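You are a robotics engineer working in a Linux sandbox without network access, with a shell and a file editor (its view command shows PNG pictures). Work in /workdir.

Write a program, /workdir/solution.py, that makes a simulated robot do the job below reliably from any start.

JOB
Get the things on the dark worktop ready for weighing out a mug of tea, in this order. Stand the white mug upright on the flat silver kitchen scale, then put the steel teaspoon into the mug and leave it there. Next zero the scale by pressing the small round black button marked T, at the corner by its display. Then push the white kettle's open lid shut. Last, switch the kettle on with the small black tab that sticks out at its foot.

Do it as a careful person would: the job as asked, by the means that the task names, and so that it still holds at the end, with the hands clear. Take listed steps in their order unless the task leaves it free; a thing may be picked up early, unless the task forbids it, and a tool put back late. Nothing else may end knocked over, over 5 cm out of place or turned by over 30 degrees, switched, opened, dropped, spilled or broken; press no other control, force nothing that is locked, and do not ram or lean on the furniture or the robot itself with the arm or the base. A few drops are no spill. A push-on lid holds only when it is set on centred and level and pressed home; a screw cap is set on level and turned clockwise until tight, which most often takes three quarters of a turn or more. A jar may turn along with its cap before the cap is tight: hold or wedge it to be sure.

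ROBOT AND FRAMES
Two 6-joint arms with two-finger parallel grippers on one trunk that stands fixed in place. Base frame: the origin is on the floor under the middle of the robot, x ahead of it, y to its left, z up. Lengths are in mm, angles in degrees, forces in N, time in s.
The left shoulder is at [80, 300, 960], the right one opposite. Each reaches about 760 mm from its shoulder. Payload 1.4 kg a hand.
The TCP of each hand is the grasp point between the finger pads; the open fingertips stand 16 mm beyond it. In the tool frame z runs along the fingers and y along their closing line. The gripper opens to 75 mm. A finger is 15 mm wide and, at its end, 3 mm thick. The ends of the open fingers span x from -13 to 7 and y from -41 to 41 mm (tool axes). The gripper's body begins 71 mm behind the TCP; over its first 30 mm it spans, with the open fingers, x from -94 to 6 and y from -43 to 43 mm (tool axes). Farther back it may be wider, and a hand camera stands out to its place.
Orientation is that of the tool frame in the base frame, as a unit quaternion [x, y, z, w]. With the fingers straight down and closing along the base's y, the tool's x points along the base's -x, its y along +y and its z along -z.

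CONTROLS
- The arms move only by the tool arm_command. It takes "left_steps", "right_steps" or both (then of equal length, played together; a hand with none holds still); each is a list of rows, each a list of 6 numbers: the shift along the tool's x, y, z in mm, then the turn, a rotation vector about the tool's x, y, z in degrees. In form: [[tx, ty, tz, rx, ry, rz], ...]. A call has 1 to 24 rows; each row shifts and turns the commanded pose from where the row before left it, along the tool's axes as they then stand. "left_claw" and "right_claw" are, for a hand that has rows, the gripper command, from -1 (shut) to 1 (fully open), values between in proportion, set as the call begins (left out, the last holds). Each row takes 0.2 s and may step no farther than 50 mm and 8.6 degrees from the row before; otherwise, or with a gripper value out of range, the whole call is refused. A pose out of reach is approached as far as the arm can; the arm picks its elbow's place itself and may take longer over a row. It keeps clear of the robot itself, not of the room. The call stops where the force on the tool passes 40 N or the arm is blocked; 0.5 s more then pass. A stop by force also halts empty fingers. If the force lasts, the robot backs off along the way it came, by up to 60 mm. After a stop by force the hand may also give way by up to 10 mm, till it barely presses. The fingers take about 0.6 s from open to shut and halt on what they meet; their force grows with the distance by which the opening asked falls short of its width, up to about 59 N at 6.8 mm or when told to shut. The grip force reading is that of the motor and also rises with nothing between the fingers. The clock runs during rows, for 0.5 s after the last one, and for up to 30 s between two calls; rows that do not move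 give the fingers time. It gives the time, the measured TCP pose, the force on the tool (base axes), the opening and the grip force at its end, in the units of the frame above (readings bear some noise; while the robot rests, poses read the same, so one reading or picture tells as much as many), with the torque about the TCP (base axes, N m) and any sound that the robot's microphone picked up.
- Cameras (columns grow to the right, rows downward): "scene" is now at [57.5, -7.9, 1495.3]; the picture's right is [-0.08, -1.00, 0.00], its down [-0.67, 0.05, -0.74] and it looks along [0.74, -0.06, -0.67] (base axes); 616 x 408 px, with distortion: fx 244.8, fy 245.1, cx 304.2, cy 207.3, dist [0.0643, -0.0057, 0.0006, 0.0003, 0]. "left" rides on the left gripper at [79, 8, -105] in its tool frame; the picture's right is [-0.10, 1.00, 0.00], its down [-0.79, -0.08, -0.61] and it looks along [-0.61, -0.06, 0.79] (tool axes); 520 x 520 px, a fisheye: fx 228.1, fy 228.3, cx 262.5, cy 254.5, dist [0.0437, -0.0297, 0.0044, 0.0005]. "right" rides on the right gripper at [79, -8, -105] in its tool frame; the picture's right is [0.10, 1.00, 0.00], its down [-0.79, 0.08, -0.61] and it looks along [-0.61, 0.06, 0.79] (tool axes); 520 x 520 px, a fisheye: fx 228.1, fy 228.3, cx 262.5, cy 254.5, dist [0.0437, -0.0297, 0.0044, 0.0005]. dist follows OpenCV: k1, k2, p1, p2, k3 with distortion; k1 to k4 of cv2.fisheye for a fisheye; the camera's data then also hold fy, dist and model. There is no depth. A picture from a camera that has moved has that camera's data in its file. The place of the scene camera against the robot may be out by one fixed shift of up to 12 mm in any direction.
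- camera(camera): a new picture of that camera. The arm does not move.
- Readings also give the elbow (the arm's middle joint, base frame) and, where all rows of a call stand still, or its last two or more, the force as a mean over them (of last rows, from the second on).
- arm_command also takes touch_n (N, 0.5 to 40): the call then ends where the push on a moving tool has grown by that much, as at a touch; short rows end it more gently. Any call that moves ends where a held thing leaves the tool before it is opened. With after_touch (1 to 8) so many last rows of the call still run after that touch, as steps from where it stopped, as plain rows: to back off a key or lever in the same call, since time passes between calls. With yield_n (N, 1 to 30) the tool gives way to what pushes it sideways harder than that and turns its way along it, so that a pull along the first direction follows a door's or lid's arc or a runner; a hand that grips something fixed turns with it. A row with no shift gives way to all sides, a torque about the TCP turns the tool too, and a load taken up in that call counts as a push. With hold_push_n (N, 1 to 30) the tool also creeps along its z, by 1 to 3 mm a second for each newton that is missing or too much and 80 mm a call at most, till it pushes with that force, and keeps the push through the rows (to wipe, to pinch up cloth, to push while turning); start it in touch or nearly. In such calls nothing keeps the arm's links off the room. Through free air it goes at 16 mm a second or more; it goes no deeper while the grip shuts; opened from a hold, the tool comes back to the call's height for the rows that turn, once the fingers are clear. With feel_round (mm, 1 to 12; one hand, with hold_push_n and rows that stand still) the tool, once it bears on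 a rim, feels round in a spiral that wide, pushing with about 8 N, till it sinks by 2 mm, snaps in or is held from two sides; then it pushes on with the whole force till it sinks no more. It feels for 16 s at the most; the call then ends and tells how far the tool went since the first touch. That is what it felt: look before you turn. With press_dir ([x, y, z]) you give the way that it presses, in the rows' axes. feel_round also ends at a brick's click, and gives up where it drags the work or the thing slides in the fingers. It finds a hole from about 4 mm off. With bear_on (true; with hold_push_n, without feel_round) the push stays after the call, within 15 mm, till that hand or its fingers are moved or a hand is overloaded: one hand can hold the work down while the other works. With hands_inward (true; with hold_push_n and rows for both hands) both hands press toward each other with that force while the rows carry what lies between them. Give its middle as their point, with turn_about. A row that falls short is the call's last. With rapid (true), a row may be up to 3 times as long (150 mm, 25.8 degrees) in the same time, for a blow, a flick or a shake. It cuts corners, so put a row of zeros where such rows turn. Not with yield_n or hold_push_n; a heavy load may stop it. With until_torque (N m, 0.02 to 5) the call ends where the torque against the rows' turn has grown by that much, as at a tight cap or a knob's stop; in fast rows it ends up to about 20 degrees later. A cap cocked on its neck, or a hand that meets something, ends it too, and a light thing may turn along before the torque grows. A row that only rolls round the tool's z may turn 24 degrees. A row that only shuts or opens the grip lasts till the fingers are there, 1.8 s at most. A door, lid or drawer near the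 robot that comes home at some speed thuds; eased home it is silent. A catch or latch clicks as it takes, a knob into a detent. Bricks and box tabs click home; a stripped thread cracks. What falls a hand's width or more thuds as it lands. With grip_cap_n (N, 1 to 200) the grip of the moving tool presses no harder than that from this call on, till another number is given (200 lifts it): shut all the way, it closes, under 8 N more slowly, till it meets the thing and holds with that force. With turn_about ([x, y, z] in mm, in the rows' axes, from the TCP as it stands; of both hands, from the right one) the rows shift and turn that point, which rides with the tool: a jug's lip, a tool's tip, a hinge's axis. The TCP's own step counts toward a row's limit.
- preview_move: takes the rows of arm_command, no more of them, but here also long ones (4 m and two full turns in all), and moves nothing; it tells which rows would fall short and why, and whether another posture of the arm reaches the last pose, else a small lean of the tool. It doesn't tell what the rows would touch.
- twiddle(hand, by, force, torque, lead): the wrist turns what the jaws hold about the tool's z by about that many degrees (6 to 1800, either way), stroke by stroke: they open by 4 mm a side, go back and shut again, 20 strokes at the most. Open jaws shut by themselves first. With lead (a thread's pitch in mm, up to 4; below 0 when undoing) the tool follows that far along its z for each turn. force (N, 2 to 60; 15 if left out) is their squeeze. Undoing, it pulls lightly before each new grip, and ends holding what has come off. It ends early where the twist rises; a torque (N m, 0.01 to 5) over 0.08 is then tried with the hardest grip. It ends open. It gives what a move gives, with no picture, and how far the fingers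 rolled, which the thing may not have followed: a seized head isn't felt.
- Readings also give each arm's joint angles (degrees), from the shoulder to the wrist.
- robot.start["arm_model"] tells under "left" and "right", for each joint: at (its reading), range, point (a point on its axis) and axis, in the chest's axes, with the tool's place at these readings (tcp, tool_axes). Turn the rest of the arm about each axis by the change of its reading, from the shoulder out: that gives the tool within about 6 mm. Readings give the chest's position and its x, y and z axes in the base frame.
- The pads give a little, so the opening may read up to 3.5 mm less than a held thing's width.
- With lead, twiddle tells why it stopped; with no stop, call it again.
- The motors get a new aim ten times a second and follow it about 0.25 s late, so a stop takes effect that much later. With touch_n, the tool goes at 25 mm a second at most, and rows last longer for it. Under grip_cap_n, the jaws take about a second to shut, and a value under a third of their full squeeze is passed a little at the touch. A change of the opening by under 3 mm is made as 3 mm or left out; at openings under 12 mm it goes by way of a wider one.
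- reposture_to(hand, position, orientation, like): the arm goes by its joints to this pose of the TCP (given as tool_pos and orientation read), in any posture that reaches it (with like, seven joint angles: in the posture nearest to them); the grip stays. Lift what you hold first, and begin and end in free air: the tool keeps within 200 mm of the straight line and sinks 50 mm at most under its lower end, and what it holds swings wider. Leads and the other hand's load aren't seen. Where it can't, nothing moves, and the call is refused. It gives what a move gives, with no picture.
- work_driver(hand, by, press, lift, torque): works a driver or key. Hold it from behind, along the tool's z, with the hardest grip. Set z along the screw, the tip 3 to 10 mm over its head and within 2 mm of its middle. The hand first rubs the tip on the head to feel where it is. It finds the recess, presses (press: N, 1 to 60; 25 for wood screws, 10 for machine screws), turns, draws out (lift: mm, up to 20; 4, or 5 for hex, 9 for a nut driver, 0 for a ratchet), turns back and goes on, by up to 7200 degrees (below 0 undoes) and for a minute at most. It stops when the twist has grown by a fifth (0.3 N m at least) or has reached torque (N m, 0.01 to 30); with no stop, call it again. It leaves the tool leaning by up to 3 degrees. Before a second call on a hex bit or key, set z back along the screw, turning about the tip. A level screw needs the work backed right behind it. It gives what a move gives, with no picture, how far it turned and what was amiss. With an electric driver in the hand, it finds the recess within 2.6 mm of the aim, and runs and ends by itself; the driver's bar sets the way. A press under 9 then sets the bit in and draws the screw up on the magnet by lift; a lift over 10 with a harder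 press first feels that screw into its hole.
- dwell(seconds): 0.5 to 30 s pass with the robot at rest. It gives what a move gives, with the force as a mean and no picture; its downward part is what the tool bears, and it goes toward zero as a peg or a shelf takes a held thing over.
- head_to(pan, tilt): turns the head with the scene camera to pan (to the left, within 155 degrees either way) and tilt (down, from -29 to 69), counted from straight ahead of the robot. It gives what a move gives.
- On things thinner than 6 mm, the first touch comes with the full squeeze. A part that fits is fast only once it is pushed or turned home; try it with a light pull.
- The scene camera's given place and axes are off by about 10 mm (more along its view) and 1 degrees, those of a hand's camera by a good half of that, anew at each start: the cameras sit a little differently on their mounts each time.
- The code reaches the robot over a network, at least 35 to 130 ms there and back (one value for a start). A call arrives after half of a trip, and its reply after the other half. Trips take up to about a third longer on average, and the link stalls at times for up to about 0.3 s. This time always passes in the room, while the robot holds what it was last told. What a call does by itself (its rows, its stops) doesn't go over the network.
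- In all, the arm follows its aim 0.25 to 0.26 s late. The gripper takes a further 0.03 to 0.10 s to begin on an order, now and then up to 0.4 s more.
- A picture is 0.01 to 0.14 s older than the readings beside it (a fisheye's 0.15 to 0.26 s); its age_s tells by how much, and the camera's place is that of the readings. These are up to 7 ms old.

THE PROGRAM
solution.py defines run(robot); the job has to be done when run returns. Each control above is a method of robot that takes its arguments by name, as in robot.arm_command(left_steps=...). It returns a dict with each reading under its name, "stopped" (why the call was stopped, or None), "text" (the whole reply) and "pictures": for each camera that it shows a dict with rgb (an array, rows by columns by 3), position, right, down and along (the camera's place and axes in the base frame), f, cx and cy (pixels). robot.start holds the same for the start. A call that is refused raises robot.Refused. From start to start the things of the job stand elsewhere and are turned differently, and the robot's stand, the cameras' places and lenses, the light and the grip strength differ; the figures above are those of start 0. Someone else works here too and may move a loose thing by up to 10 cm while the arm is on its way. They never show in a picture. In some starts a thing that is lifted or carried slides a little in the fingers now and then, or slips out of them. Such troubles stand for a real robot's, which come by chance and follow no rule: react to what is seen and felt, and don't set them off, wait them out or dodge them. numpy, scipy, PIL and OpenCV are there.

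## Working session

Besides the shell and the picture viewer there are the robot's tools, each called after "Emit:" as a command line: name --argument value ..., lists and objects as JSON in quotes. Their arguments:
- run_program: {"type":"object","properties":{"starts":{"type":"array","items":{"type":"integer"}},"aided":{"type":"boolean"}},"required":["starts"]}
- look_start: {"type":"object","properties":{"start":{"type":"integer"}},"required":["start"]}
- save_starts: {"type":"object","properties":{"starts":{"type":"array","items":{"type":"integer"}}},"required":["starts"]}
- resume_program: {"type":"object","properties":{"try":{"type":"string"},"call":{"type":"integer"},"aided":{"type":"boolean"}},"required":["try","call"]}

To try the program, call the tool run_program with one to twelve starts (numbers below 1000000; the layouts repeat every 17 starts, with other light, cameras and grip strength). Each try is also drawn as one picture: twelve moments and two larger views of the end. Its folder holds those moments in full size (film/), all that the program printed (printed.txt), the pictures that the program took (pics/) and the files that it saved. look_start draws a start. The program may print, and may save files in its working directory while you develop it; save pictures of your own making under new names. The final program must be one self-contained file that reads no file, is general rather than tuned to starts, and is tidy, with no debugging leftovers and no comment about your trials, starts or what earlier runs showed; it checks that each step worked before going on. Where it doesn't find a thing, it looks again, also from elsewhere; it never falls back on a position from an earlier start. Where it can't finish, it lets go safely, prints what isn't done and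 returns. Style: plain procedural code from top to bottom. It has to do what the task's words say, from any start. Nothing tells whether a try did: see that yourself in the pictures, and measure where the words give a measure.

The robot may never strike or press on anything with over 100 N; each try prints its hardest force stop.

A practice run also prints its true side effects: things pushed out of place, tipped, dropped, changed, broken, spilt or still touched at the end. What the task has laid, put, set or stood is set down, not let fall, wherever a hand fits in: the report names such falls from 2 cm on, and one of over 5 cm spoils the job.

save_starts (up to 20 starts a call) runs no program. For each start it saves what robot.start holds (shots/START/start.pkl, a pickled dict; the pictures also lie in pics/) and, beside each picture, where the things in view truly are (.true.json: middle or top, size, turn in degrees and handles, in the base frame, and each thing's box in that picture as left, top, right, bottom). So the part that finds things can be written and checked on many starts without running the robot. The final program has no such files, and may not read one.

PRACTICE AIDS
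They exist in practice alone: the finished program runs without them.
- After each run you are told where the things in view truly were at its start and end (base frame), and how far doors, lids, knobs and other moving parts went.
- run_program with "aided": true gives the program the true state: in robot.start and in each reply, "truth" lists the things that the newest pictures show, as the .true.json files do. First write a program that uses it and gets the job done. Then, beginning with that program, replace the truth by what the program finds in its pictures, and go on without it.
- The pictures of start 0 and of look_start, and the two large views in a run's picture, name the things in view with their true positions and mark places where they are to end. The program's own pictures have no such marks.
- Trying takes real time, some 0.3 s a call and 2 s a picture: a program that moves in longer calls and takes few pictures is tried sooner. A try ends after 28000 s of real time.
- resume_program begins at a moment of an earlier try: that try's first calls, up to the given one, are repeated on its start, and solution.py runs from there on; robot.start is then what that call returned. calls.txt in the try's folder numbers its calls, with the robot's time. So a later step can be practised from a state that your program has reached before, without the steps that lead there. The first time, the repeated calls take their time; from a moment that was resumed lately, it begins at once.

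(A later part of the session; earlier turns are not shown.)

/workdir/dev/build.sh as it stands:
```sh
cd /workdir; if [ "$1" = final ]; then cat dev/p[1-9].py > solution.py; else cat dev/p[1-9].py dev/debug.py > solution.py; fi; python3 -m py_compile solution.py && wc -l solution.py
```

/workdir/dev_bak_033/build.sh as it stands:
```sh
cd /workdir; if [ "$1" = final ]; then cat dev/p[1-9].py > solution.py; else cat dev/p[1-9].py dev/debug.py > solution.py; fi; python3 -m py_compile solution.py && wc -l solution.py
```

Emit:
run_program --starts '[216,217,218,219,220,221,222,223,224,225,226,227]' --aided false

```text
start 216: the program ran to its end; ended at 435 s after 209 calls; force stops 0; side effects: none; picture: runs/034_start216/film.png
truly, at the start (base frame, mm): mug middle [553.0, -219.0, 957.0], turned 89.0 degrees; kitchen scale pan top [637.0, 192.0, 928.0], turned 180.0 degrees; teaspoon middle [507.0, 35.0, 917.0], turned -79.0 degrees; kitchen scale tare button middle [582.0, 296.0, 929.0], slid to -0.0 (shut 0.0, open 2.0); kettle lid middle [763.0, -155.0, 1182.0], turned to 82.0 degrees (shut 0.0, open 82.0); kettle switch middle [665.0, -157.0, 948.0], turned to 0.0 degrees (shut 0.0, open 14.0); kitchen scale middle [637.0, 210.0, 919.0], turned 180.0 degrees; kitchen timer middle [750.0, -330.0, 927.0], turned -90.0 degrees; dial middle [750.0, -330.0, 958.0], turned to 0.0 degrees (shut 0.0, open 355.0); top sink counter drawer middle [719.0, -89.0, 787.0], slid to 0.0 (shut 0.0, open 475.0); kettle base middle [762.0, -102.0, 921.0], turned -90.0 degrees; kettle middle [762.0, -133.0, 1024.0], turned -90.0 degrees
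truly, at the end (base frame, mm): mug middle [650.0, 201.0, 975.0], turned 48.0 degrees; kitchen scale pan top [638.0, 192.0, 928.0], turned 180.0 degrees; teaspoon middle [657.0, 176.0, 999.0], turned 155.0 degrees; tea mug top [638.0, 187.0, 935.0], turned 48.0 degrees; kitchen scale tare button middle [583.0, 296.0, 929.0], slid to -0.0 (shut 0.0, open 2.0); kettle lid middle [763.0, -105.0, 1125.0], turned to -0.0 degrees (shut 0.0, open 82.0); kettle switch middle [667.0, -157.0, 939.0], turned to 14.0 degrees (shut 0.0, open 14.0)
truly, parts that move: kitchen scale tare button slides from 0 (shut) to 2 (open) mm: -0 at the start, -0 to 2 on the way, -0 at the end; kettle lid turns from 0 (shut) to 82 (open) degrees: 82 at the start, -0 to 82 on the way, -0 at the end; kettle switch turns from 0 (shut) to 14 (open) degrees: 0 at the start, 0 to 14 on the way, 14 at the end; dial turns from 0 (shut) to 355 (open) degrees: 0 at the start, 0 to 0 on the way, 0 at the end; top sink counter drawer slides from 0 (shut) to 475 (open) mm: 0 at the start, 0 to 0 on the way, 0 at the end; second sink counter drawer slides from 0 (shut) to 475 (open) mm: 0 at the start, 0 to 0 on the way, 0 at the end

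start 217: the program ran to its end; ended at 447 s after 208 calls; force stops 0; side effects: none; picture: runs/034_start217/film.png
truly, at the start (base frame, mm): mug middle [546.0, -355.0, 957.0], turned -84.0 degrees; kitchen scale pan top [587.0, 42.0, 928.0], turned 180.0 degrees; teaspoon middle [451.0, -99.0, 917.0], turned 72.0 degrees; tea mug top [544.0, -337.0, 917.0], turned -84.0 degrees; kitchen scale tare button middle [532.0, 146.0, 929.0], slid to -0.0 (shut 0.0, open 2.0); kettle lid middle [713.0, -305.0, 1182.0], turned to 82.0 degrees (shut 0.0, open 82.0); kettle switch middle [615.0, -307.0, 948.0], turned to 0.0 degrees (shut 0.0, open 14.0); kitchen scale middle [587.0, 60.0, 919.0], turned 180.0 degrees; top sink counter drawer middle [669.0, -239.0, 787.0], slid to 0.0 (shut 0.0, open 475.0); kettle base middle [712.0, -252.0, 921.0], turned -90.0 degrees; kettle middle [712.0, -283.0, 1024.0], turned -90.0 degrees; kitchen timer middle [700.0, -480.0, 927.0], turned -90.0 degrees; dial middle [700.0, -480.0, 958.0], turned to 0.0 degrees (shut 0.0, open 355.0); second sink counter drawer middle [669.0, -239.0, 641.0], slid to 0.0 (shut 0.0, open 475.0)
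truly, at the end (base frame, mm): mug middle [567.0, 34.0, 975.0], turned -70.0 degrees; teaspoon middle [621.0, 26.0, 935.0], turned 103.0 degrees; tea mug top [561.0, 51.0, 935.0], turned -70.0 degrees; kitchen scale tare button middle [532.0, 146.0, 929.0], slid to -0.0 (shut 0.0, open 2.0); kettle lid middle [713.0, -255.0, 1125.0], turned to -0.0 degrees (shut 0.0, open 82.0); kettle switch middle [617.0, -307.0, 939.0], turned to 14.0 degrees (shut 0.0, open 14.0); dial middle [700.0, -480.0, 958.0], turned to 0.0 degrees (shut 0.0, open 355.0); kitchen timer middle [700.0, -480.0, 927.0], turned -90.0 degrees
truly, parts that move: kitchen scale tare button slides from 0 (shut) to 2 (open) mm: -0 at the start, -0 to 2 on the way, -0 at the end; kettle lid turns from 0 (shut) to 82 (open) degrees: 82 at the start, -0 to 82 on the way, -0 at the end; kettle switch turns from 0 (shut) to 14 (open) degrees: 0 at the start, 0 to 14 on the way, 14 at the end; top sink counter drawer slides from 0 (shut) to 475 (open) mm: 0 at the start, 0 to 0 on the way, 0 at the end; dial turns from 0 (shut) to 355 (open) degrees: 0 at the start, 0 to 0 on the way, 0 at the end; second sink counter drawer slides from 0 (shut) to 475 (open) mm: 0 at the start, 0 to 0 on the way, 0 at the end

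start 218: the program ran to its end; ended at 444 s after 212 calls; force stops 0; side effects: none; picture: runs/034_start218/film.png
truly, at the start (base frame, mm): mug middle [565.0, -306.0, 957.0], turned -19.0 degrees; kitchen scale pan top [637.0, 192.0, 928.0], turned 180.0 degrees; teaspoon middle [495.0, -48.0, 917.0], turned 97.0 degrees; tea mug top [548.0, -300.0, 917.0], turned -19.0 degrees; kitchen scale tare button middle [582.0, 296.0, 929.0], slid to -0.0 (shut 0.0, open 2.0); kettle lid middle [763.0, -155.0, 1182.0], turned to 82.0 degrees (shut 0.0, open 82.0); kettle switch middle [665.0, -157.0, 948.0], turned to 0.0 degrees (shut 0.0, open 14.0); kitchen scale middle [637.0, 210.0, 919.0], turned 180.0 degrees
truly, at the end (base frame, mm): mug middle [651.0, 196.0, 975.0], turned 33.0 degrees; kitchen scale pan top [638.0, 192.0, 928.0], turned 180.0 degrees; teaspoon middle [629.0, 211.0, 1001.0], turned -74.0 degrees; tea mug top [636.0, 187.0, 935.0], turned 33.0 degrees; kitchen scale tare button middle [583.0, 296.0, 929.0], slid to -0.0 (shut 0.0, open 2.0); kettle lid middle [763.0, -105.0, 1125.0], turned to -0.0 degrees (shut 0.0, open 82.0); kettle switch middle [667.0, -157.0, 939.0], turned to 14.0 degrees (shut 0.0, open 14.0); kitchen scale middle [638.0, 210.0, 919.0], turned 180.0 degrees
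truly, parts that move: kitchen scale tare button slides from 0 (shut) to 2 (open) mm: -0 at the start, -0 to 2 on the way, -0 at the end; kettle lid turns from 0 (shut) to 82 (open) degrees: 82 at the start, -0 to 82 on the way, -0 at the end; kettle switch turns from 0 (shut) to 14 (open) degrees: 0 at the start, 0 to 14 on the way, 14 at the end; top sink counter drawer slides from 0 (shut) to 475 (open) mm: 0 at the start, 0 to 0 on the way, 0 at the end; dial turns from 0 (shut) to 355 (open) degrees: 0 at the start, 0 to 0 on the way, 0 at the end; second sink counter drawer slides from 0 (shut) to 475 (open) mm: 0 at the start, 0 to 0 on the way, 0 at the end

start 219: the program ran to its end; ended at 384 s after 178 calls; force stops 0; side effects: none; picture: runs/034_start219/film.png
truly, at the start (base frame, mm): mug middle [485.0, -418.0, 957.0], turned -80.0 degrees; kitchen scale pan top [587.0, 42.0, 928.0], turned 180.0 degrees; teaspoon middle [494.0, -265.0, 917.0], turned 79.0 degrees; tea mug top [482.0, -400.0, 917.0], turned -80.0 degrees; kitchen scale tare button middle [532.0, 146.0, 929.0], slid to -0.0 (shut 0.0, open 2.0); kettle lid middle [713.0, -305.0, 1182.0], turned to 82.0 degrees (shut 0.0, open 82.0); kettle switch middle [615.0, -307.0, 948.0], turned to 0.0 degrees (shut 0.0, open 14.0); kitchen scale middle [587.0, 60.0, 919.0], turned 180.0 degrees
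truly, at the end (base frame, mm): mug middle [596.0, 39.0, 975.0], turned 20.0 degrees; kitchen scale pan top [588.0, 42.0, 928.0], turned -180.0 degrees; teaspoon middle [600.0, 45.0, 1000.0], turned -140.0 degrees; tea mug top [579.0, 33.0, 935.0], turned 20.0 degrees; kitchen scale tare button middle [532.0, 146.0, 929.0], slid to -0.0 (shut 0.0, open 2.0); kettle lid middle [713.0, -255.0, 1125.0], turned to -0.0 degrees (shut 0.0, open 82.0); kettle switch middle [617.0, -307.0, 939.0], turned to 14.0 degrees (shut 0.0, open 14.0); dial middle [700.0, -480.0, 958.0], turned to 0.0 degrees (shut 0.0, open 355.0); kitchen timer middle [700.0, -480.0, 927.0], turned -90.0 degrees
truly, parts that move: kitchen scale tare button slides from 0 (shut) to 2 (open) mm: -0 at the start, -0 to 2 on the way, -0 at the end; kettle lid turns from 0 (shut) to 82 (open) degrees: 82 at the start, -0 to 82 on the way, -0 at the end; kettle switch turns from 0 (shut) to 14 (open) degrees: 0 at the start, 0 to 14 on the way, 14 at the end; dial turns from 0 (shut) to 355 (open) degrees: 0 at the start, 0 to 0 on the way, 0 at the end; top sink counter drawer slides from 0 (shut) to 475 (open) mm: 0 at the start, 0 to 0 on the way, 0 at the end; second sink counter drawer slides from 0 (shut) to 475 (open) mm: 0 at the start, 0 to 0 on the way, 0 at the end

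start 220: the program ran to its end; ended at 418 s after 193 calls; force stops 0; side effects: none; picture: runs/034_start220/film.png
truly, at the start (base frame, mm): mug middle [548.0, -516.0, 957.0], turned 5.0 degrees; kitchen scale pan top [587.0, 42.0, 928.0], turned 180.0 degrees; teaspoon middle [558.0, -89.0, 917.0], turned 173.0 degrees; tea mug top [530.0, -518.0, 917.0], turned 5.0 degrees; kitchen scale tare button middle [532.0, 146.0, 929.0], slid to -0.0 (shut 0.0, open 2.0); kettle lid middle [713.0, -305.0, 1182.0], turned to 82.0 degrees (shut 0.0, open 82.0); kettle switch middle [615.0, -307.0, 948.0], turned to 0.0 degrees (shut 0.0, open 14.0); kitchen scale middle [587.0, 60.0, 919.0], turned 180.0 degrees
truly, at the end (base frame, mm): mug middle [590.0, 54.0, 975.0], turned 25.0 degrees; kitchen scale pan top [588.0, 42.0, 928.0], turned 180.0 degrees; teaspoon middle [584.0, 62.0, 997.0], turned -116.0 degrees; tea mug top [574.0, 46.0, 935.0], turned 25.0 degrees; kitchen scale tare button middle [533.0, 146.0, 929.0], slid to -0.0 (shut 0.0, open 2.0); kettle lid middle [713.0, -255.0, 1125.0], turned to -0.0 degrees (shut 0.0, open 82.0); kettle switch middle [617.0, -307.0, 939.0], turned to 14.0 degrees (shut 0.0, open 14.0); dial middle [700.0, -480.0, 958.0], turned to 0.0 degrees (shut 0.0, open 355.0); kitchen timer middle [700.0, -480.0, 927.0], turned -90.0 degrees; kettle middle [712.0, -283.0, 1024.0], turned -90.0 degrees
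truly, parts that move: kitchen scale tare button slides from 0 (shut) to 2 (open) mm: -0 at the start, -0 to 2 on the way, -0 at the end; kettle lid turns from 0 (shut) to 82 (open) degrees: 82 at the start, -0 to 82 on the way, -0 at the end; kettle switch turns from 0 (shut) to 14 (open) degrees: 0 at the start, 0 to 14 on the way, 14 at the end; dial turns from 0 (shut) to 355 (open) degrees: 0 at the start, 0 to 0 on the way, 0 at the end; top sink counter drawer slides from 0 (shut) to 475 (open) mm: 0 at the start, 0 to 0 on the way, 0 at the end; second sink counter drawer slides from 0 (shut) to 475 (open) mm: 0 at the start, 0 to 0 on the way, 0 at the end

start 221: the program ran to its end; ended at 548 s after 254 calls; force stops 0; side effects: none; picture: runs/034_start221/film.png
truly, at the start (base frame, mm): mug middle [614.0, -355.0, 957.0], turned 142.0 degrees; kitchen scale pan top [637.0, 192.0, 928.0], turned 180.0 degrees; teaspoon middle [599.0, -126.0, 917.0], turned -134.0 degrees; tea mug top [628.0, -366.0, 917.0], turned 142.0 degrees; kitchen scale tare button middle [582.0, 296.0, 929.0], slid to -0.0 (shut 0.0, open 2.0); kettle lid middle [763.0, -155.0, 1182.0], turned to 82.0 degrees (shut 0.0, open 82.0); kettle switch middle [665.0, -157.0, 948.0], turned to 0.0 degrees (shut 0.0, open 14.0); kitchen scale middle [637.0, 210.0, 919.0], turned 180.0 degrees
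truly, at the end (base frame, mm): mug middle [645.0, 182.0, 975.0], turned -92.0 degrees; kitchen scale pan top [638.0, 192.0, 928.0], turned 180.0 degrees; teaspoon middle [662.0, 183.0, 1001.0], turned 114.0 degrees; tea mug top [646.0, 200.0, 935.0], turned -92.0 degrees; kitchen scale tare button middle [583.0, 296.0, 929.0], slid to -0.0 (shut 0.0, open 2.0); kettle lid middle [763.0, -105.0, 1125.0], turned to -0.0 degrees (shut 0.0, open 82.0); kettle switch middle [667.0, -157.0, 938.0], turned to 14.0 degrees (shut 0.0, open 14.0)
truly, parts that move: kitchen scale tare button slides from 0 (shut) to 2 (open) mm: -0 at the start, -0 to 2 on the way, -0 at the end; kettle lid turns from 0 (shut) to 82 (open) degrees: 82 at the start, -0 to 82 on the way, -0 at the end; kettle switch turns from 0 (shut) to 14 (open) degrees: 0 at the start, 0 to 14 on the way, 14 at the end; top sink counter drawer slides from 0 (shut) to 475 (open) mm: 0 at the start, 0 to 0 on the way, 0 at the end; dial turns from 0 (shut) to 355 (open) degrees: 0 at the start, 0 to 0 on the way, 0 at the end; second sink counter drawer slides from 0 (shut) to 475 (open) mm: 0 at the start, 0 to 0 on the way, 0 at the end

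start 222: the program ran to its end; ended at 477 s after 225 calls; force stops 0; side effects: none; picture: runs/034_start222/film.png
truly, at the start (base frame, mm): mug middle [525.0, -400.0, 957.0], turned 43.0 degrees; kitchen scale pan top [637.0, 92.0, 928.0], turned 180.0 degrees; teaspoon middle [562.0, -214.0, 917.0], turned -52.0 degrees; tea mug top [512.0, -412.0, 917.0], turned 43.0 degrees; kitchen scale tare button middle [582.0, 196.0, 929.0], slid to -0.0 (shut 0.0, open 2.0); kettle lid middle [763.0, -255.0, 1182.0], turned to 82.0 degrees (shut 0.0, open 82.0); kettle switch middle [665.0, -257.0, 948.0], turned to 0.0 degrees (shut 0.0, open 14.0); kitchen scale middle [637.0, 110.0, 919.0], turned 180.0 degrees
truly, at the end (base frame, mm): mug middle [654.0, 98.0, 975.0], turned 38.0 degrees; kitchen scale pan top [638.0, 92.0, 928.0], turned 180.0 degrees; teaspoon middle [653.0, 84.0, 994.0], turned 147.0 degrees; tea mug top [640.0, 87.0, 935.0], turned 38.0 degrees; kitchen scale tare button middle [583.0, 196.0, 929.0], slid to -0.0 (shut 0.0, open 2.0); kettle lid middle [763.0, -205.0, 1125.0], turned to -0.0 degrees (shut 0.0, open 82.0); kettle switch middle [667.0, -257.0, 939.0], turned to 14.0 degrees (shut 0.0, open 14.0)
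truly, parts that move: kitchen scale tare button slides from 0 (shut) to 2 (open) mm: -0 at the start, -0 to 2 on the way, -0 at the end; kettle lid turns from 0 (shut) to 82 (open) degrees: 82 at the start, -0 to 82 on the way, -0 at the end; kettle switch turns from 0 (shut) to 14 (open) degrees: 0 at the start, 0 to 14 on the way, 14 at the end; top sink counter drawer slides from 0 (shut) to 475 (open) mm: 0 at the start, 0 to 0 on the way, 0 at the end; dial turns from 0 (shut) to 355 (open) degrees: 0 at the start, 0 to 0 on the way, 0 at the end; second sink counter drawer slides from 0 (shut) to 475 (open) mm: 0 at the start, 0 to 0 on the way, 0 at the end

start 223: the program ran to its end; ended at 430 s after 206 calls; force stops 0; side effects: none; picture: runs/034_start223/film.png
truly, at the start (base frame, mm): mug middle [513.0, -378.0, 957.0], turned 23.0 degrees; kitchen scale pan top [587.0, 42.0, 928.0], turned 180.0 degrees; teaspoon middle [553.0, -229.0, 917.0], turned 98.0 degrees; tea mug top [497.0, -385.0, 917.0], turned 23.0 degrees; kitchen scale tare button middle [532.0, 146.0, 929.0], slid to -0.0 (shut 0.0, open 2.0); kettle lid middle [713.0, -305.0, 1182.0], turned to 82.0 degrees (shut 0.0, open 82.0); kettle switch middle [615.0, -307.0, 948.0], turned to 0.0 degrees (shut 0.0, open 14.0); kitchen scale middle [587.0, 60.0, 919.0], turned 180.0 degrees
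truly, at the end (base frame, mm): mug middle [597.0, 54.0, 975.0], turned 48.0 degrees; kitchen scale pan top [587.0, 42.0, 928.0], turned 180.0 degrees; teaspoon middle [597.0, 55.0, 998.0], turned -120.0 degrees; tea mug top [585.0, 41.0, 935.0], turned 48.0 degrees; kitchen scale tare button middle [532.0, 146.0, 929.0], slid to -0.0 (shut 0.0, open 2.0); kettle lid middle [713.0, -255.0, 1125.0], turned to -0.0 degrees (shut 0.0, open 82.0); kettle switch middle [617.0, -307.0, 939.0], turned to 14.0 degrees (shut 0.0, open 14.0); dial middle [700.0, -480.0, 958.0], turned to 0.0 degrees (shut 0.0, open 355.0); kitchen timer middle [700.0, -480.0, 927.0], turned -90.0 degrees
truly, parts that move: kitchen scale tare button slides from 0 (shut) to 2 (open) mm: -0 at the start, -0 to 2 on the way, -0 at the end; kettle lid turns from 0 (shut) to 82 (open) degrees: 82 at the start, -0 to 82 on the way, -0 at the end; kettle switch turns from 0 (shut) to 14 (open) degrees: 0 at the start, 0 to 14 on the way, 14 at the end; dial turns from 0 (shut) to 355 (open) degrees: 0 at the start, 0 to 0 on the way, 0 at the end; top sink counter drawer slides from 0 (shut) to 475 (open) mm: 0 at the start, 0 to 0 on the way, 0 at the end; second sink counter drawer slides from 0 (shut) to 475 (open) mm: 0 at the start, 0 to 0 on the way, 0 at the end

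start 224: the program ran to its end; ended at 659 s after 307 calls; force stops 0; side effects: none; picture: runs/034_start224/film.png
truly, at the start (base frame, mm): mug middle [551.0, -305.0, 957.0], turned -143.0 degrees; kitchen scale pan top [637.0, 192.0, 928.0], turned 180.0 degrees; teaspoon middle [568.0, -94.0, 917.0], turned -173.0 degrees; tea mug top [565.0, -294.0, 917.0], turned -143.0 degrees; kitchen scale tare button middle [582.0, 296.0, 929.0], slid to -0.0 (shut 0.0, open 2.0); kettle lid middle [763.0, -155.0, 1182.0], turned to 82.0 degrees (shut 0.0, open 82.0); kettle switch middle [665.0, -157.0, 948.0], turned to 0.0 degrees (shut 0.0, open 14.0); kitchen scale middle [637.0, 210.0, 919.0], turned 180.0 degrees
truly, at the end (base frame, mm): mug middle [656.0, 188.0, 975.0], turned -24.0 degrees; kitchen scale pan top [638.0, 192.0, 928.0], turned 180.0 degrees; teaspoon middle [624.0, 196.0, 994.0], turned 22.0 degrees; tea mug top [640.0, 195.0, 935.0], turned -24.0 degrees; kitchen scale tare button middle [583.0, 296.0, 929.0], slid to -0.0 (shut 0.0, open 2.0); kettle lid middle [763.0, -105.0, 1125.0], turned to -0.0 degrees (shut 0.0, open 82.0); kettle switch middle [667.0, -157.0, 939.0], turned to 14.0 degrees (shut 0.0, open 14.0); kitchen scale middle [638.0, 210.0, 919.0], turned 180.0 degrees
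truly, parts that move: kitchen scale tare button slides from 0 (shut) to 2 (open) mm: -0 at the start, -0 to 2 on the way, -0 at the end; kettle lid turns from 0 (shut) to 82 (open) degrees: 82 at the start, -0 to 82 on the way, -0 at the end; kettle switch turns from 0 (shut) to 14 (open) degrees: 0 at the start, 0 to 14 on the way, 14 at the end; top sink counter drawer slides from 0 (shut) to 475 (open) mm: 0 at the start, 0 to 0 on the way, 0 at the end; dial turns from 0 (shut) to 355 (open) degrees: 0 at the start, 0 to 0 on the way, 0 at the end; second sink counter drawer slides from 0 (shut) to 475 (open) mm: 0 at the start, 0 to 0 on the way, 0 at the end

start 225: the program ran to its end; ended at 584 s after 264 calls; force stops 0; side effects: none; picture: runs/034_start225/film.png
truly, at the start (base frame, mm): mug middle [554.0, -186.0, 957.0], turned -5.0 degrees; kitchen scale pan top [637.0, 192.0, 928.0], turned 180.0 degrees; teaspoon middle [640.0, -45.0, 917.0], turned 90.0 degrees; kitchen scale tare button middle [582.0, 296.0, 929.0], slid to -0.0 (shut 0.0, open 2.0); kettle lid middle [763.0, -155.0, 1182.0], turned to 82.0 degrees (shut 0.0, open 82.0); kettle switch middle [665.0, -157.0, 948.0], turned to 0.0 degrees (shut 0.0, open 14.0); kitchen scale middle [637.0, 210.0, 919.0], turned 180.0 degrees; kitchen timer middle [750.0, -330.0, 927.0], turned -90.0 degrees; dial middle [750.0, -330.0, 958.0], turned to 0.0 degrees (shut 0.0, open 355.0); top sink counter drawer middle [719.0, -89.0, 787.0], slid to 0.0 (shut 0.0, open 475.0); kettle base middle [762.0, -102.0, 921.0], turned -90.0 degrees; kettle middle [762.0, -133.0, 1024.0], turned -90.0 degrees
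truly, at the end (base frame, mm): mug middle [664.0, 189.0, 975.0], turned -15.0 degrees; kitchen scale pan top [638.0, 192.0, 928.0], turned -180.0 degrees; teaspoon middle [667.0, 186.0, 1000.0], turned -171.0 degrees; tea mug top [646.0, 194.0, 935.0], turned -15.0 degrees; kitchen scale tare button middle [583.0, 296.0, 929.0], slid to -0.0 (shut 0.0, open 2.0); kettle lid middle [763.0, -105.0, 1125.0], turned to -0.0 degrees (shut 0.0, open 82.0); kettle switch middle [667.0, -157.0, 939.0], turned to 14.0 degrees (shut 0.0, open 14.0)
truly, parts that move: kitchen scale tare button slides from 0 (shut) to 2 (open) mm: -0 at the start, -0 to 2 on the way, -0 at the end; kettle lid turns from 0 (shut) to 82 (open) degrees: 82 at the start, -0 to 82 on the way, -0 at the end; kettle switch turns from 0 (shut) to 14 (open) degrees: 0 at the start, 0 to 14 on the way, 14 at the end; dial turns from 0 (shut) to 355 (open) degrees: 0 at the start, 0 to 0 on the way, 0 at the end; top sink counter drawer slides from 0 (shut) to 475 (open) mm: 0 at the start, 0 to 0 on the way, 0 at the end; second sink counter drawer slides from 0 (shut) to 475 (open) mm: 0 at the start, 0 to 0 on the way, 0 at the end

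start 226: the program ran to its end; ended at 846 s after 393 calls; force stops 0; side effects: none; picture: runs/034_start226/film.png
truly, at the start (base frame, mm): mug middle [532.0, -211.0, 957.0], turned 65.0 degrees; kitchen scale pan top [637.0, 192.0, 928.0], turned 180.0 degrees; teaspoon middle [565.0, -27.0, 917.0], turned -19.0 degrees; kitchen scale tare button middle [582.0, 296.0, 929.0], slid to -0.0 (shut 0.0, open 2.0); kettle lid middle [763.0, -155.0, 1182.0], turned to 82.0 degrees (shut 0.0, open 82.0); kettle switch middle [665.0, -157.0, 948.0], turned to 0.0 degrees (shut 0.0, open 14.0); kitchen scale middle [637.0, 210.0, 919.0], turned 180.0 degrees; kitchen timer middle [750.0, -330.0, 927.0], turned -90.0 degrees; dial middle [750.0, -330.0, 958.0], turned to 0.0 degrees (shut 0.0, open 355.0)
truly, at the end (base frame, mm): mug middle [665.0, 191.0, 975.0], turned -16.0 degrees; kitchen scale pan top [638.0, 192.0, 928.0], turned 180.0 degrees; teaspoon middle [669.0, 189.0, 1000.0], turned -178.0 degrees; tea mug top [648.0, 196.0, 935.0], turned -16.0 degrees; kitchen scale tare button middle [583.0, 296.0, 929.0], slid to -0.0 (shut 0.0, open 2.0); kettle lid middle [763.0, -105.0, 1125.0], turned to -0.0 degrees (shut 0.0, open 82.0); kettle switch middle [667.0, -157.0, 939.0], turned to 14.0 degrees (shut 0.0, open 14.0)
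truly, parts that move: kitchen scale tare button slides from 0 (shut) to 2 (open) mm: -0 at the start, -0 to 2 on the way, -0 at the end; kettle lid turns from 0 (shut) to 82 (open) degrees: 82 at the start, -0 to 82 on the way, -0 at the end; kettle switch turns from 0 (shut) to 14 (open) degrees: 0 at the start, 0 to 14 on the way, 14 at the end; dial turns from 0 (shut) to 355 (open) degrees: 0 at the start, 0 to 0 on the way, 0 at the end; top sink counter drawer slides from 0 (shut) to 475 (open) mm: 0 at the start, 0 to 0 on the way, 0 at the end; second sink counter drawer slides from 0 (shut) to 475 (open) mm: 0 at the start, 0 to 0 on the way, 0 at the end

start 227: the program ran to its end; ended at 735 s after 337 calls; force stops 0; side effects: none; picture: runs/034_start227/film.png
truly, at the start (base frame, mm): mug middle [559.0, -175.0, 957.0], turned -50.0 degrees; kitchen scale pan top [637.0, 192.0, 928.0], turned 180.0 degrees; teaspoon middle [579.0, 12.0, 917.0], turned -18.0 degrees; tea mug top [547.0, -161.0, 917.0], turned -50.0 degrees; kitchen scale tare button middle [582.0, 296.0, 929.0], slid to -0.0 (shut 0.0, open 2.0); kettle lid middle [763.0, -155.0, 1182.0], turned to 82.0 degrees (shut 0.0, open 82.0); kettle switch middle [665.0, -157.0, 948.0], turned to 0.0 degrees (shut 0.0, open 14.0); kitchen scale middle [637.0, 210.0, 919.0], turned 180.0 degrees; kitchen timer middle [750.0, -330.0, 927.0], turned -90.0 degrees; dial middle [750.0, -330.0, 958.0], turned to 0.0 degrees (shut 0.0, open 355.0); top sink counter drawer middle [719.0, -89.0, 787.0], slid to 0.0 (shut 0.0, open 475.0); kettle base middle [762.0, -102.0, 921.0], turned -90.0 degrees; kettle middle [762.0, -133.0, 1024.0], turned -90.0 degrees
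truly, at the end (base frame, mm): mug middle [665.0, 190.0, 975.0], turned -20.0 degrees; kitchen scale pan top [638.0, 192.0, 928.0], turned 180.0 degrees; teaspoon middle [667.0, 183.0, 1000.0], turned 152.0 degrees; tea mug top [648.0, 196.0, 935.0], turned -20.0 degrees; kitchen scale tare button middle [583.0, 296.0, 929.0], slid to -0.0 (shut 0.0, open 2.0); kettle lid middle [763.0, -105.0, 1125.0], turned to -0.0 degrees (shut 0.0, open 82.0); kettle switch middle [666.0, -157.0, 939.0], turned to 14.0 degrees (shut 0.0, open 14.0)
truly, parts that move: kitchen scale tare button slides from 0 (shut) to 2 (open) mm: -0 at the start, -0 to 2 on the way, -0 at the end; kettle lid turns from 0 (shut) to 82 (open) degrees: 82 at the start, -0 to 82 on the way, -0 at the end; kettle switch turns from 0 (shut) to 14 (open) degrees: 0 at the start, 0 to 14 on the way, 14 at the end; dial turns from 0 (shut) to 355 (open) degrees: 0 at the start, 0 to 0 on the way, 0 at the end; top sink counter drawer slides from 0 (shut) to 475 (open) mm: 0 at the start, 0 to 0 on the way, 0 at the end; second sink counter drawer slides from 0 (shut) to 475 (open) mm: 0 at the start, 0 to 0 on the way, 0 at the end
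```

View /workdir/runs/034_start217/film.png

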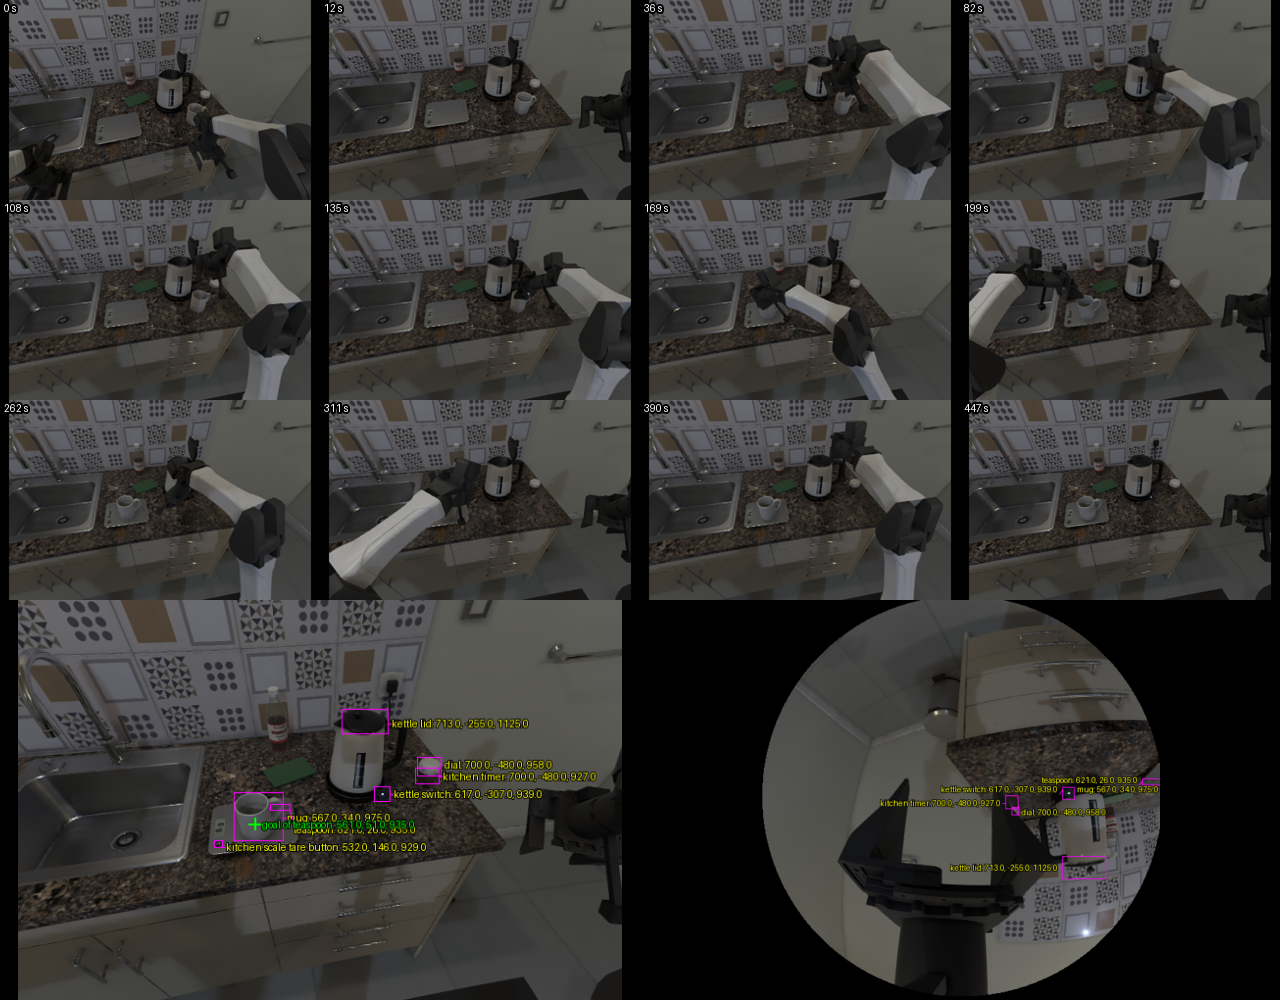

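```bash
cd /workdir; cat runs/034_start217/printed.txt; ls runs/034_start217 runs/034_start217/pics | head -120; cut -c1-200 runs/034_start217/calls.txt | sed -n 85,160p
```

```text
runs/034_start217:
calls.txt
film
film.png
pics
printed.txt
solution.py

runs/034_start217/pics:
000_left.json
000_left.png
000_right.json
000_right.png
000_scene.json
000_scene.png
009_scene.json
009_scene.png
012_left.json
012_left.png
016_left.json
016_left.png
019_left.json
019_left.png
025_right.json
025_right.png
028_right.json
028_right.png
032_right.json
032_right.png
038_right.json
038_right.png
059_right.json
059_right.png
062_right.json
062_right.png
066_right.json
066_right.png
071_right.json
071_right.png
087_right.json
087_right.png
089_scene.json
089_scene.png
105_left.json
105_left.png
108_left.json
108_left.png
112_left.json
112_left.png
117_right.json
117_right.png
120_right.json
120_right.png
123_right.json
123_right.png
127_right.json
127_right.png
145_right.json
145_right.png
161_left.json
161_left.png
165_left.json
165_left.png
168_left.json
168_left.png
171_left.json
171_left.png
174_left.json
174_left.png
178_left.json
178_left.png
182_left.json
182_left.png
194_left.json
194_left.png
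199_right.json
199_right.png
202_right.json
202_right.png
205_right.json
205_right.png
219_right.json
219_right.png
224_right.json
224_right.png
227_right.json
227_right.png
230_right.json
230_right.png
242_right.json
242_right.png
85 193.7 s arm_command
86 194.8 s dwell
87 194.9 s camera
88 199.3 s arm_command
89 200.5 s dwell
90 200.6 s camera
91 205.5 s arm_command
92 209.6 s arm_command
93 210.8 s dwell
94 210.9 s camera
95 214.1 s arm_command
96 215.2 s dwell
97 215.3 s camera
98 219.9 s arm_command
99 221.1 s dwell
100 221.2 s camera
101 231.9 s arm_command
102 233.1 s dwell
103 233.2 s camera
104 235.8 s arm_command
105 237.9 s arm_command
106 239.5 s arm_command
107 241.3 s arm_command
108 242.9 s arm_command
109 245.1 s arm_command
110 246.7 s arm_command
111 250.3 s arm_command
112 252.0 s arm_command
113 255.5 s arm_command
114 257.1 s arm_command
115 262.4 s arm_command
116 267.0 s arm_command
117 271.6 s arm_command
118 272.8 s dwell
119 272.9 s camera
120 274.7 s arm_command
121 278.1 s arm_command
122 281.5 s arm_command
123 283.1 s arm_command
124 284.8 s arm_command
125 287.0 s arm_command
126 289.2 s arm_command
127 291.8 s arm_command
128 294.2 s arm_command
129 297.9 s arm_command
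130 301.5 s arm_command
131 305.9 s arm_command
132 307.1 s dwell
133 307.2 s camera
134 310.5 s arm_command
135 311.7 s dwell
136 311.8 s camera
137 316.6 s arm_command
138 317.8 s dwell
139 317.9 s camera
140 320.6 s arm_command
141 321.8 s dwell
142 321.9 s camera
143 324.9 s arm_command
144 326.1 s dwell
145 326.2 s camera
146 328.7 s arm_command
147 329.9 s dwell
148 330.0 s camera
149 334.2 s arm_command
150 337.4 s arm_command
151 338.6 s dwell
152 338.7 s camera
153 341.6 s arm_command
154 343.4 s arm_command
155 345.0 s arm_command
156 347.1 s arm_command
157 349.1 s arm_command
158 351.1 s arm_command
159 353.1 s arm_command
160 355.5 s arm_command
```

```bash
cd /workdir; python3 - <<'E'
from PIL import Image, ImageDraw
d='runs/034_start217/pics/'
names=['127_right','145_right','161_left','165_left','168_left','171_left','174_left','178_left']
W=Image.new('RGB',(4*520,2*520))
for i,n in enumerate(names):
    im=Image.open(d+n+'.png').convert('RGB').point(lambda v:min(255,int(v*1.6)))
    ImageDraw.Draw(im).text((5,5),n,fill='yellow')
    W.paste(im,((i%4)*520,(i//4)*520))
W.save('/tmp/a.png')
E
cat dev/debug.py; ls dev
```

```text
# ======== development logging (not part of the final program)
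import pickle as _pk, time as _tm, traceback as _tb, functools as _ft
_LOG, _VIEWS, _STACK, _JOB = [], [], [], []
def _n(v, d=0):
    return " ".join(("%." + str(d) + "f") % x for x in np.ravel(v))
def _p(pose):
    return "None" if pose is None else "[%s yaw %.0f%s]" % (_n(origin(pose)), bearing(pose[:3, 0]), "" if stands(pose) else " TILT %.0f to %.0f" % (np.degrees(np.arccos(pose[2, 2])), bearing(pose[:3, 2])))
def _say(s):
    _LOG.append("  " * len(_STACK) + s)
def _wrap(name, before=None, after=None):
    f = globals()[name]
    def g(*a, **k):
        _say(name + " " + (before(*a, **k) if before else ""))
        _STACK.append(name); t = _tm.process_time()
        try:
            r = f(*a, **k)
        finally:
            _STACK.pop()
        if after: _say("= " + after(r, *a, **k) + " (%.1fs)" % (_tm.process_time() - t))
        return r
    globals()[name] = g
_CALLS = [0]
def _count(robot):
    class R:
        Refused, start = robot.Refused, robot.start
        def __getattr__(self, n):
            def f(**k):
                _CALLS[0] += 1
                return getattr(robot, n)(**k)
            return f
    return R()
_command, _look, _run, _begin, _follow = command, look, run, begin, follow
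def command(job, hand, rows, **o):
    r = _command(job, hand, rows, **o); q = job.reply; width = (o[hand + '_claw'] + 1) * 37.5 if hand + '_claw' in o else None
    extra = [l for l in q["text"].splitlines() if not l.startswith(("left", "right", "chest", "head pan", "t:", "stopped"))]
    _say("#%d t%.0f %s %s tip[%s] F%s lag[%s] w%.1f g%.0f %s %s" % (_CALLS[0], q["t"], hand[0], "" if width is None else "W%d" % width, _n(apply(true_pose(job, hand), FINGERTIP) - job.top * UP, 1),
         _n(q[hand + "_contact_force"][2]), _n(lag(job, hand)), opening(job, hand), q[hand + "_grasp_force"], q["stopped"] or "", (" ".join(extra) + " " + str(q.get("sound", "")))[:300]))
    return r
def follow(job, hand, path, speed, **o):
    r = _follow(job, hand, path, speed, **o)
    _LOG[-1] += " miss[%s]" % _n(gap(path[-1], true_pose(job, hand))[:3])
    return r
_exert = exert
def exert(job, hand, force, *a):
    r = _exert(job, hand, force, *a)
    _LOG[-1] += " EXERT %.1f" % force
    return r
def look(job, hand):
    v = _look(job, hand); v["tag"] = "/".join(_STACK); v["call"] = _CALLS[0]
    if hand: v["width"] = opening(job, hand)
    v["state"] = {k: getattr(job, k, None) for k in ("mug", "spoon", "scale", "kettle")}
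    _VIEWS.append(v); _say("#%d LOOK %d %s drift[%s]" % (_CALLS[0], len(_VIEWS) - 1, hand, _n(job.drift[hand], 1) if hand else ""))
    return v
def begin(robot):
    _JOB.append(_begin(_count(robot))); return _JOB[0]
_wrap("map_the_worktop", after=lambda r, j: "top %.1f kettle %s scale %s mug %s spoon %s" % (j.top, _p(j.kettle), _p(j.scale), _p(j.mug), _p(j.spoon)))
_wrap("plan_transfer", lambda j, t: t + _p(getattr(j, t)), lambda r, j, t: "%s final=%s cost %.1f goal %s J[%s] -> J[%s]" % (r.hand, r.kind, r.cost, _p(r.goal), _n(joints_of(r.hand, getattr(j, t) @ r.grip)), _n(joints_of(r.hand, r.goal @ r.held))))
_wrap("search", lambda j, w, n, *a: w + (" near " + _n(n) if n is not None else ""), lambda r, j, w, *a: _p(getattr(j, w)))
_wrap("spoon_matches", None, lambda r, *a: " ".join("%.2f%s" % (s, _p(p)) for s, p in r[:2]))
_wrap("fit_tipped_mug", None, lambda r, *a: "%.2f %s" % (r[0], _p(r[1])))
_wrap("seen_in_place", None, lambda r, *a: _p(r))
for _f in ("grasp", "rake", "deliver", "scale_has_moved", "spoon_is_in_mug", "display_reads_zero", "lid_stands_open", "lamp_is_lit"): _wrap(_f, None, lambda r, *a: str(r))
for _f in ("stand_mug_on_scale", "put_spoon_in_mug", "zero_scale", "shut_lid", "switch_kettle_on", "press", "survey"): _wrap(_f)
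def run(robot):
    try:
        _run(robot)
    except Exception:
        print(_tb.format_exc()[-700:])
    job = _JOB[0]
    keep = ("rgb", "hand", "place", "given", "joints", "mount", "f", "fy", "cx", "cy", "dist", "model", "tag", "width", "position", "right", "down", "along", "call", "state")
    job.robot = job.keys = job.reply = None
    _pk.dump((job, [{k: v[k] for k in keep if k in v} for v in _VIEWS], None), open("data.pkl", "wb"))
    open("log.txt", "w").write("\n".join(_LOG) + "\n")
brief.py
build.sh
debug.py
drop.py
e6.py
exp1.py
exp2.py
hdata.py
load.py
mc.py
mc2.py
mont.py
mugdrop.py
old
p1.py
p2.py
p3.py
p4.py
p5.py
p6.py
t.py
t2.py
t3.py
t4.py
t5.py
t6.py
t7.py
t8.py
```

View /tmp/a.png

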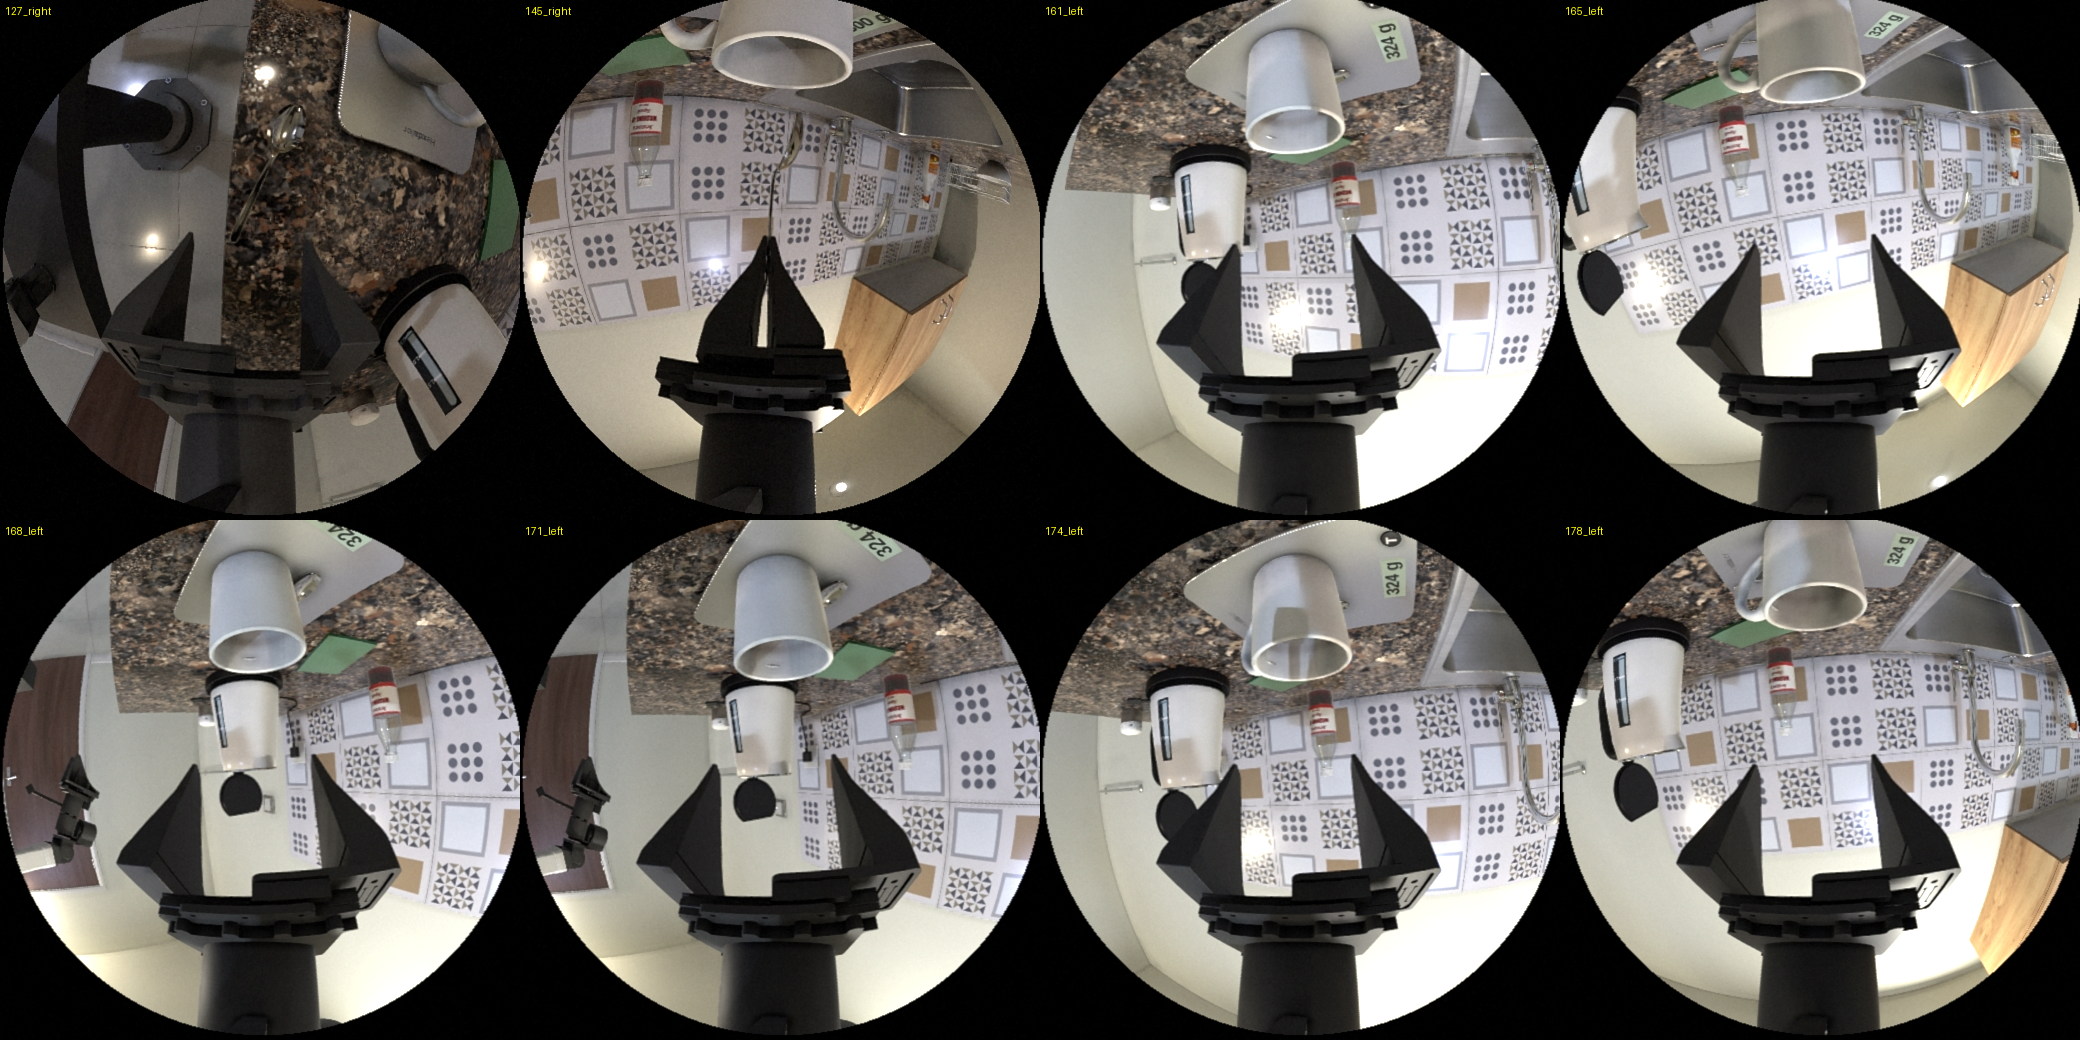

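```bash
cd /workdir; cp solution.py final_034.py; sh dev/build.sh; cat dev/load.py; cat dev/brief.py; cat dev/drop.py
```

```text
1567 solution.py
import pickle,glob,time,warnings,sys
for f in sorted(glob.glob('dev/p[1-9].py')): exec(open(f).read())
np.set_printoptions(precision=1,suppress=True,linewidth=220)
def revive(v):
    n=new_view(v,v['hand'],v['given']@invert(v['mount']) if v['hand'] else None,v.get('width',75)); n.update(v); return n
def load(run):
    job,V,T=pickle.load(open(f'{run}/data.pkl','rb'))
    return job,[revive(v) for v in V],T
RUNS=sorted(glob.glob('runs/00[78]_*'),key=lambda r:int(r.split('start')[1]))
def tile(ims,cols,name='v/a.png'):
    ims=list(ims)
    while len(ims)%cols: ims.append(ims[0]*0)
    cv2.imwrite(name,np.vstack([np.hstack(ims[i:i+cols]) for i in range(0,len(ims),cols)]))
def show(v,pts=None,txt=''):
    rgb=np.float32(v['rgb']); im=rgb if pts is None else pixels(rgb,project(v,pts))
    im=(np.clip(im/np.percentile(rgb,98),0,1)**.7*255).astype(np.uint8)[::-1,::-1,::-1].copy()
    cv2.putText(im,txt,(2,12),0,.45,(0,255,255)); return im
import sys,re,glob
for r in sorted(sum((glob.glob(a) for a in sys.argv[1:]),[])):
    L=open(r+'/log.txt').read().splitlines(); out=[]; stack={}
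    for l in L:
        d=len(l)-len(l.lstrip()); t=l.strip()
        if t.startswith('#'):
            m=re.search(r' w([\d.]+) g\d+ +(.*)',t)
            if m:
                x=re.sub(r'miss\[.*?\]|EXERT \S+','',m.group(2)).strip()
                if x: out.append('<%s %s %s>'%(t.split()[0],re.search(r'tip\[.*?\]',t).group(0),re.sub(r'stopped in row \d+ \(\w+ hand\): |; the commanded.*','',x)[:70]))
                if ' W0 ' in t and stack.get(d-2,'').startswith('grasp'): out.append('w'+m.group(1))
        elif t.startswith('='):
            f=stack.get(d,'').split()[0]; v=t.split()
            if f=='plan_transfer': out.append('| %s %s%s %s'%(stack[d].split()[1][:2],v[1][0],{'final=final':'F','final=True':'F','final=rake':'RAKE'}.get(v[2],'h'),v[4]))
            elif f=='search' and 'TILT' in t: out.append(t[t.index('TILT'):t.index(']')])
            elif f=='seen_in_place':
                if v[1]=='None': out.append('NOTSEEN')
            elif f in('grasp',):
                if v[1]!='True': out.append(f.upper()+'-FAIL')
            elif f=='lid_stands_open': out.append('lid:'+v[1][0])
            elif f in('scale_has_moved',):
                if v[1]!='False': out.append(f.upper())
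            elif f in('spoon_is_in_mug','display_reads_zero','lamp_is_lit'):
                if v[1]!='True': out.append('NOT-'+f)
            elif f=='map_the_worktop' and 'None' in t: out.append(t)
        elif t:
            stack[d]=t
            if t.startswith('DROP'): out.append(t)
            if t.startswith('survey') and d and not stack.get(0,'').startswith('map'): out.append('SURVEY')
    print(r.split('/')[1],' '.join(out), open(r+'/printed.txt').read()[:300].strip())


# ======== practice only: lets the spoon fall on its way to the mug
_DROPS = [0]
_deliver0 = deliver
def deliver(job, thing, plan):
    if thing == "spoon" and plan.kind == "final" and _DROPS[0] < 3:
        _DROPS[0] += 1
        path = carrying_path(job, thing, plan, true_pose(job, plan.hand))
        mid = origin(path @ invert(plan.held))
        rng = np.random.default_rng(int(job.top * 1000) + _DROPS[0])
        ok = np.flatnonzero((np.abs(apply(invert(job.scale), mid))[:, :2] < SCALE_HALF + 15).all(1) & (np.linalg.norm((mid - origin(job.mug))[:, :2], axis=1) > 60))
        n = max(rng.choice(ok), 3) if len(ok) else 6
        follow(job, plan.hand, path[:n + 1], GENTLE)
        _say("DROP at " + _n(mid[n] - job.top * UP))
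        set_fingers(job, plan.hand, 20)
        return
    return _deliver0(job, thing, plan)
```

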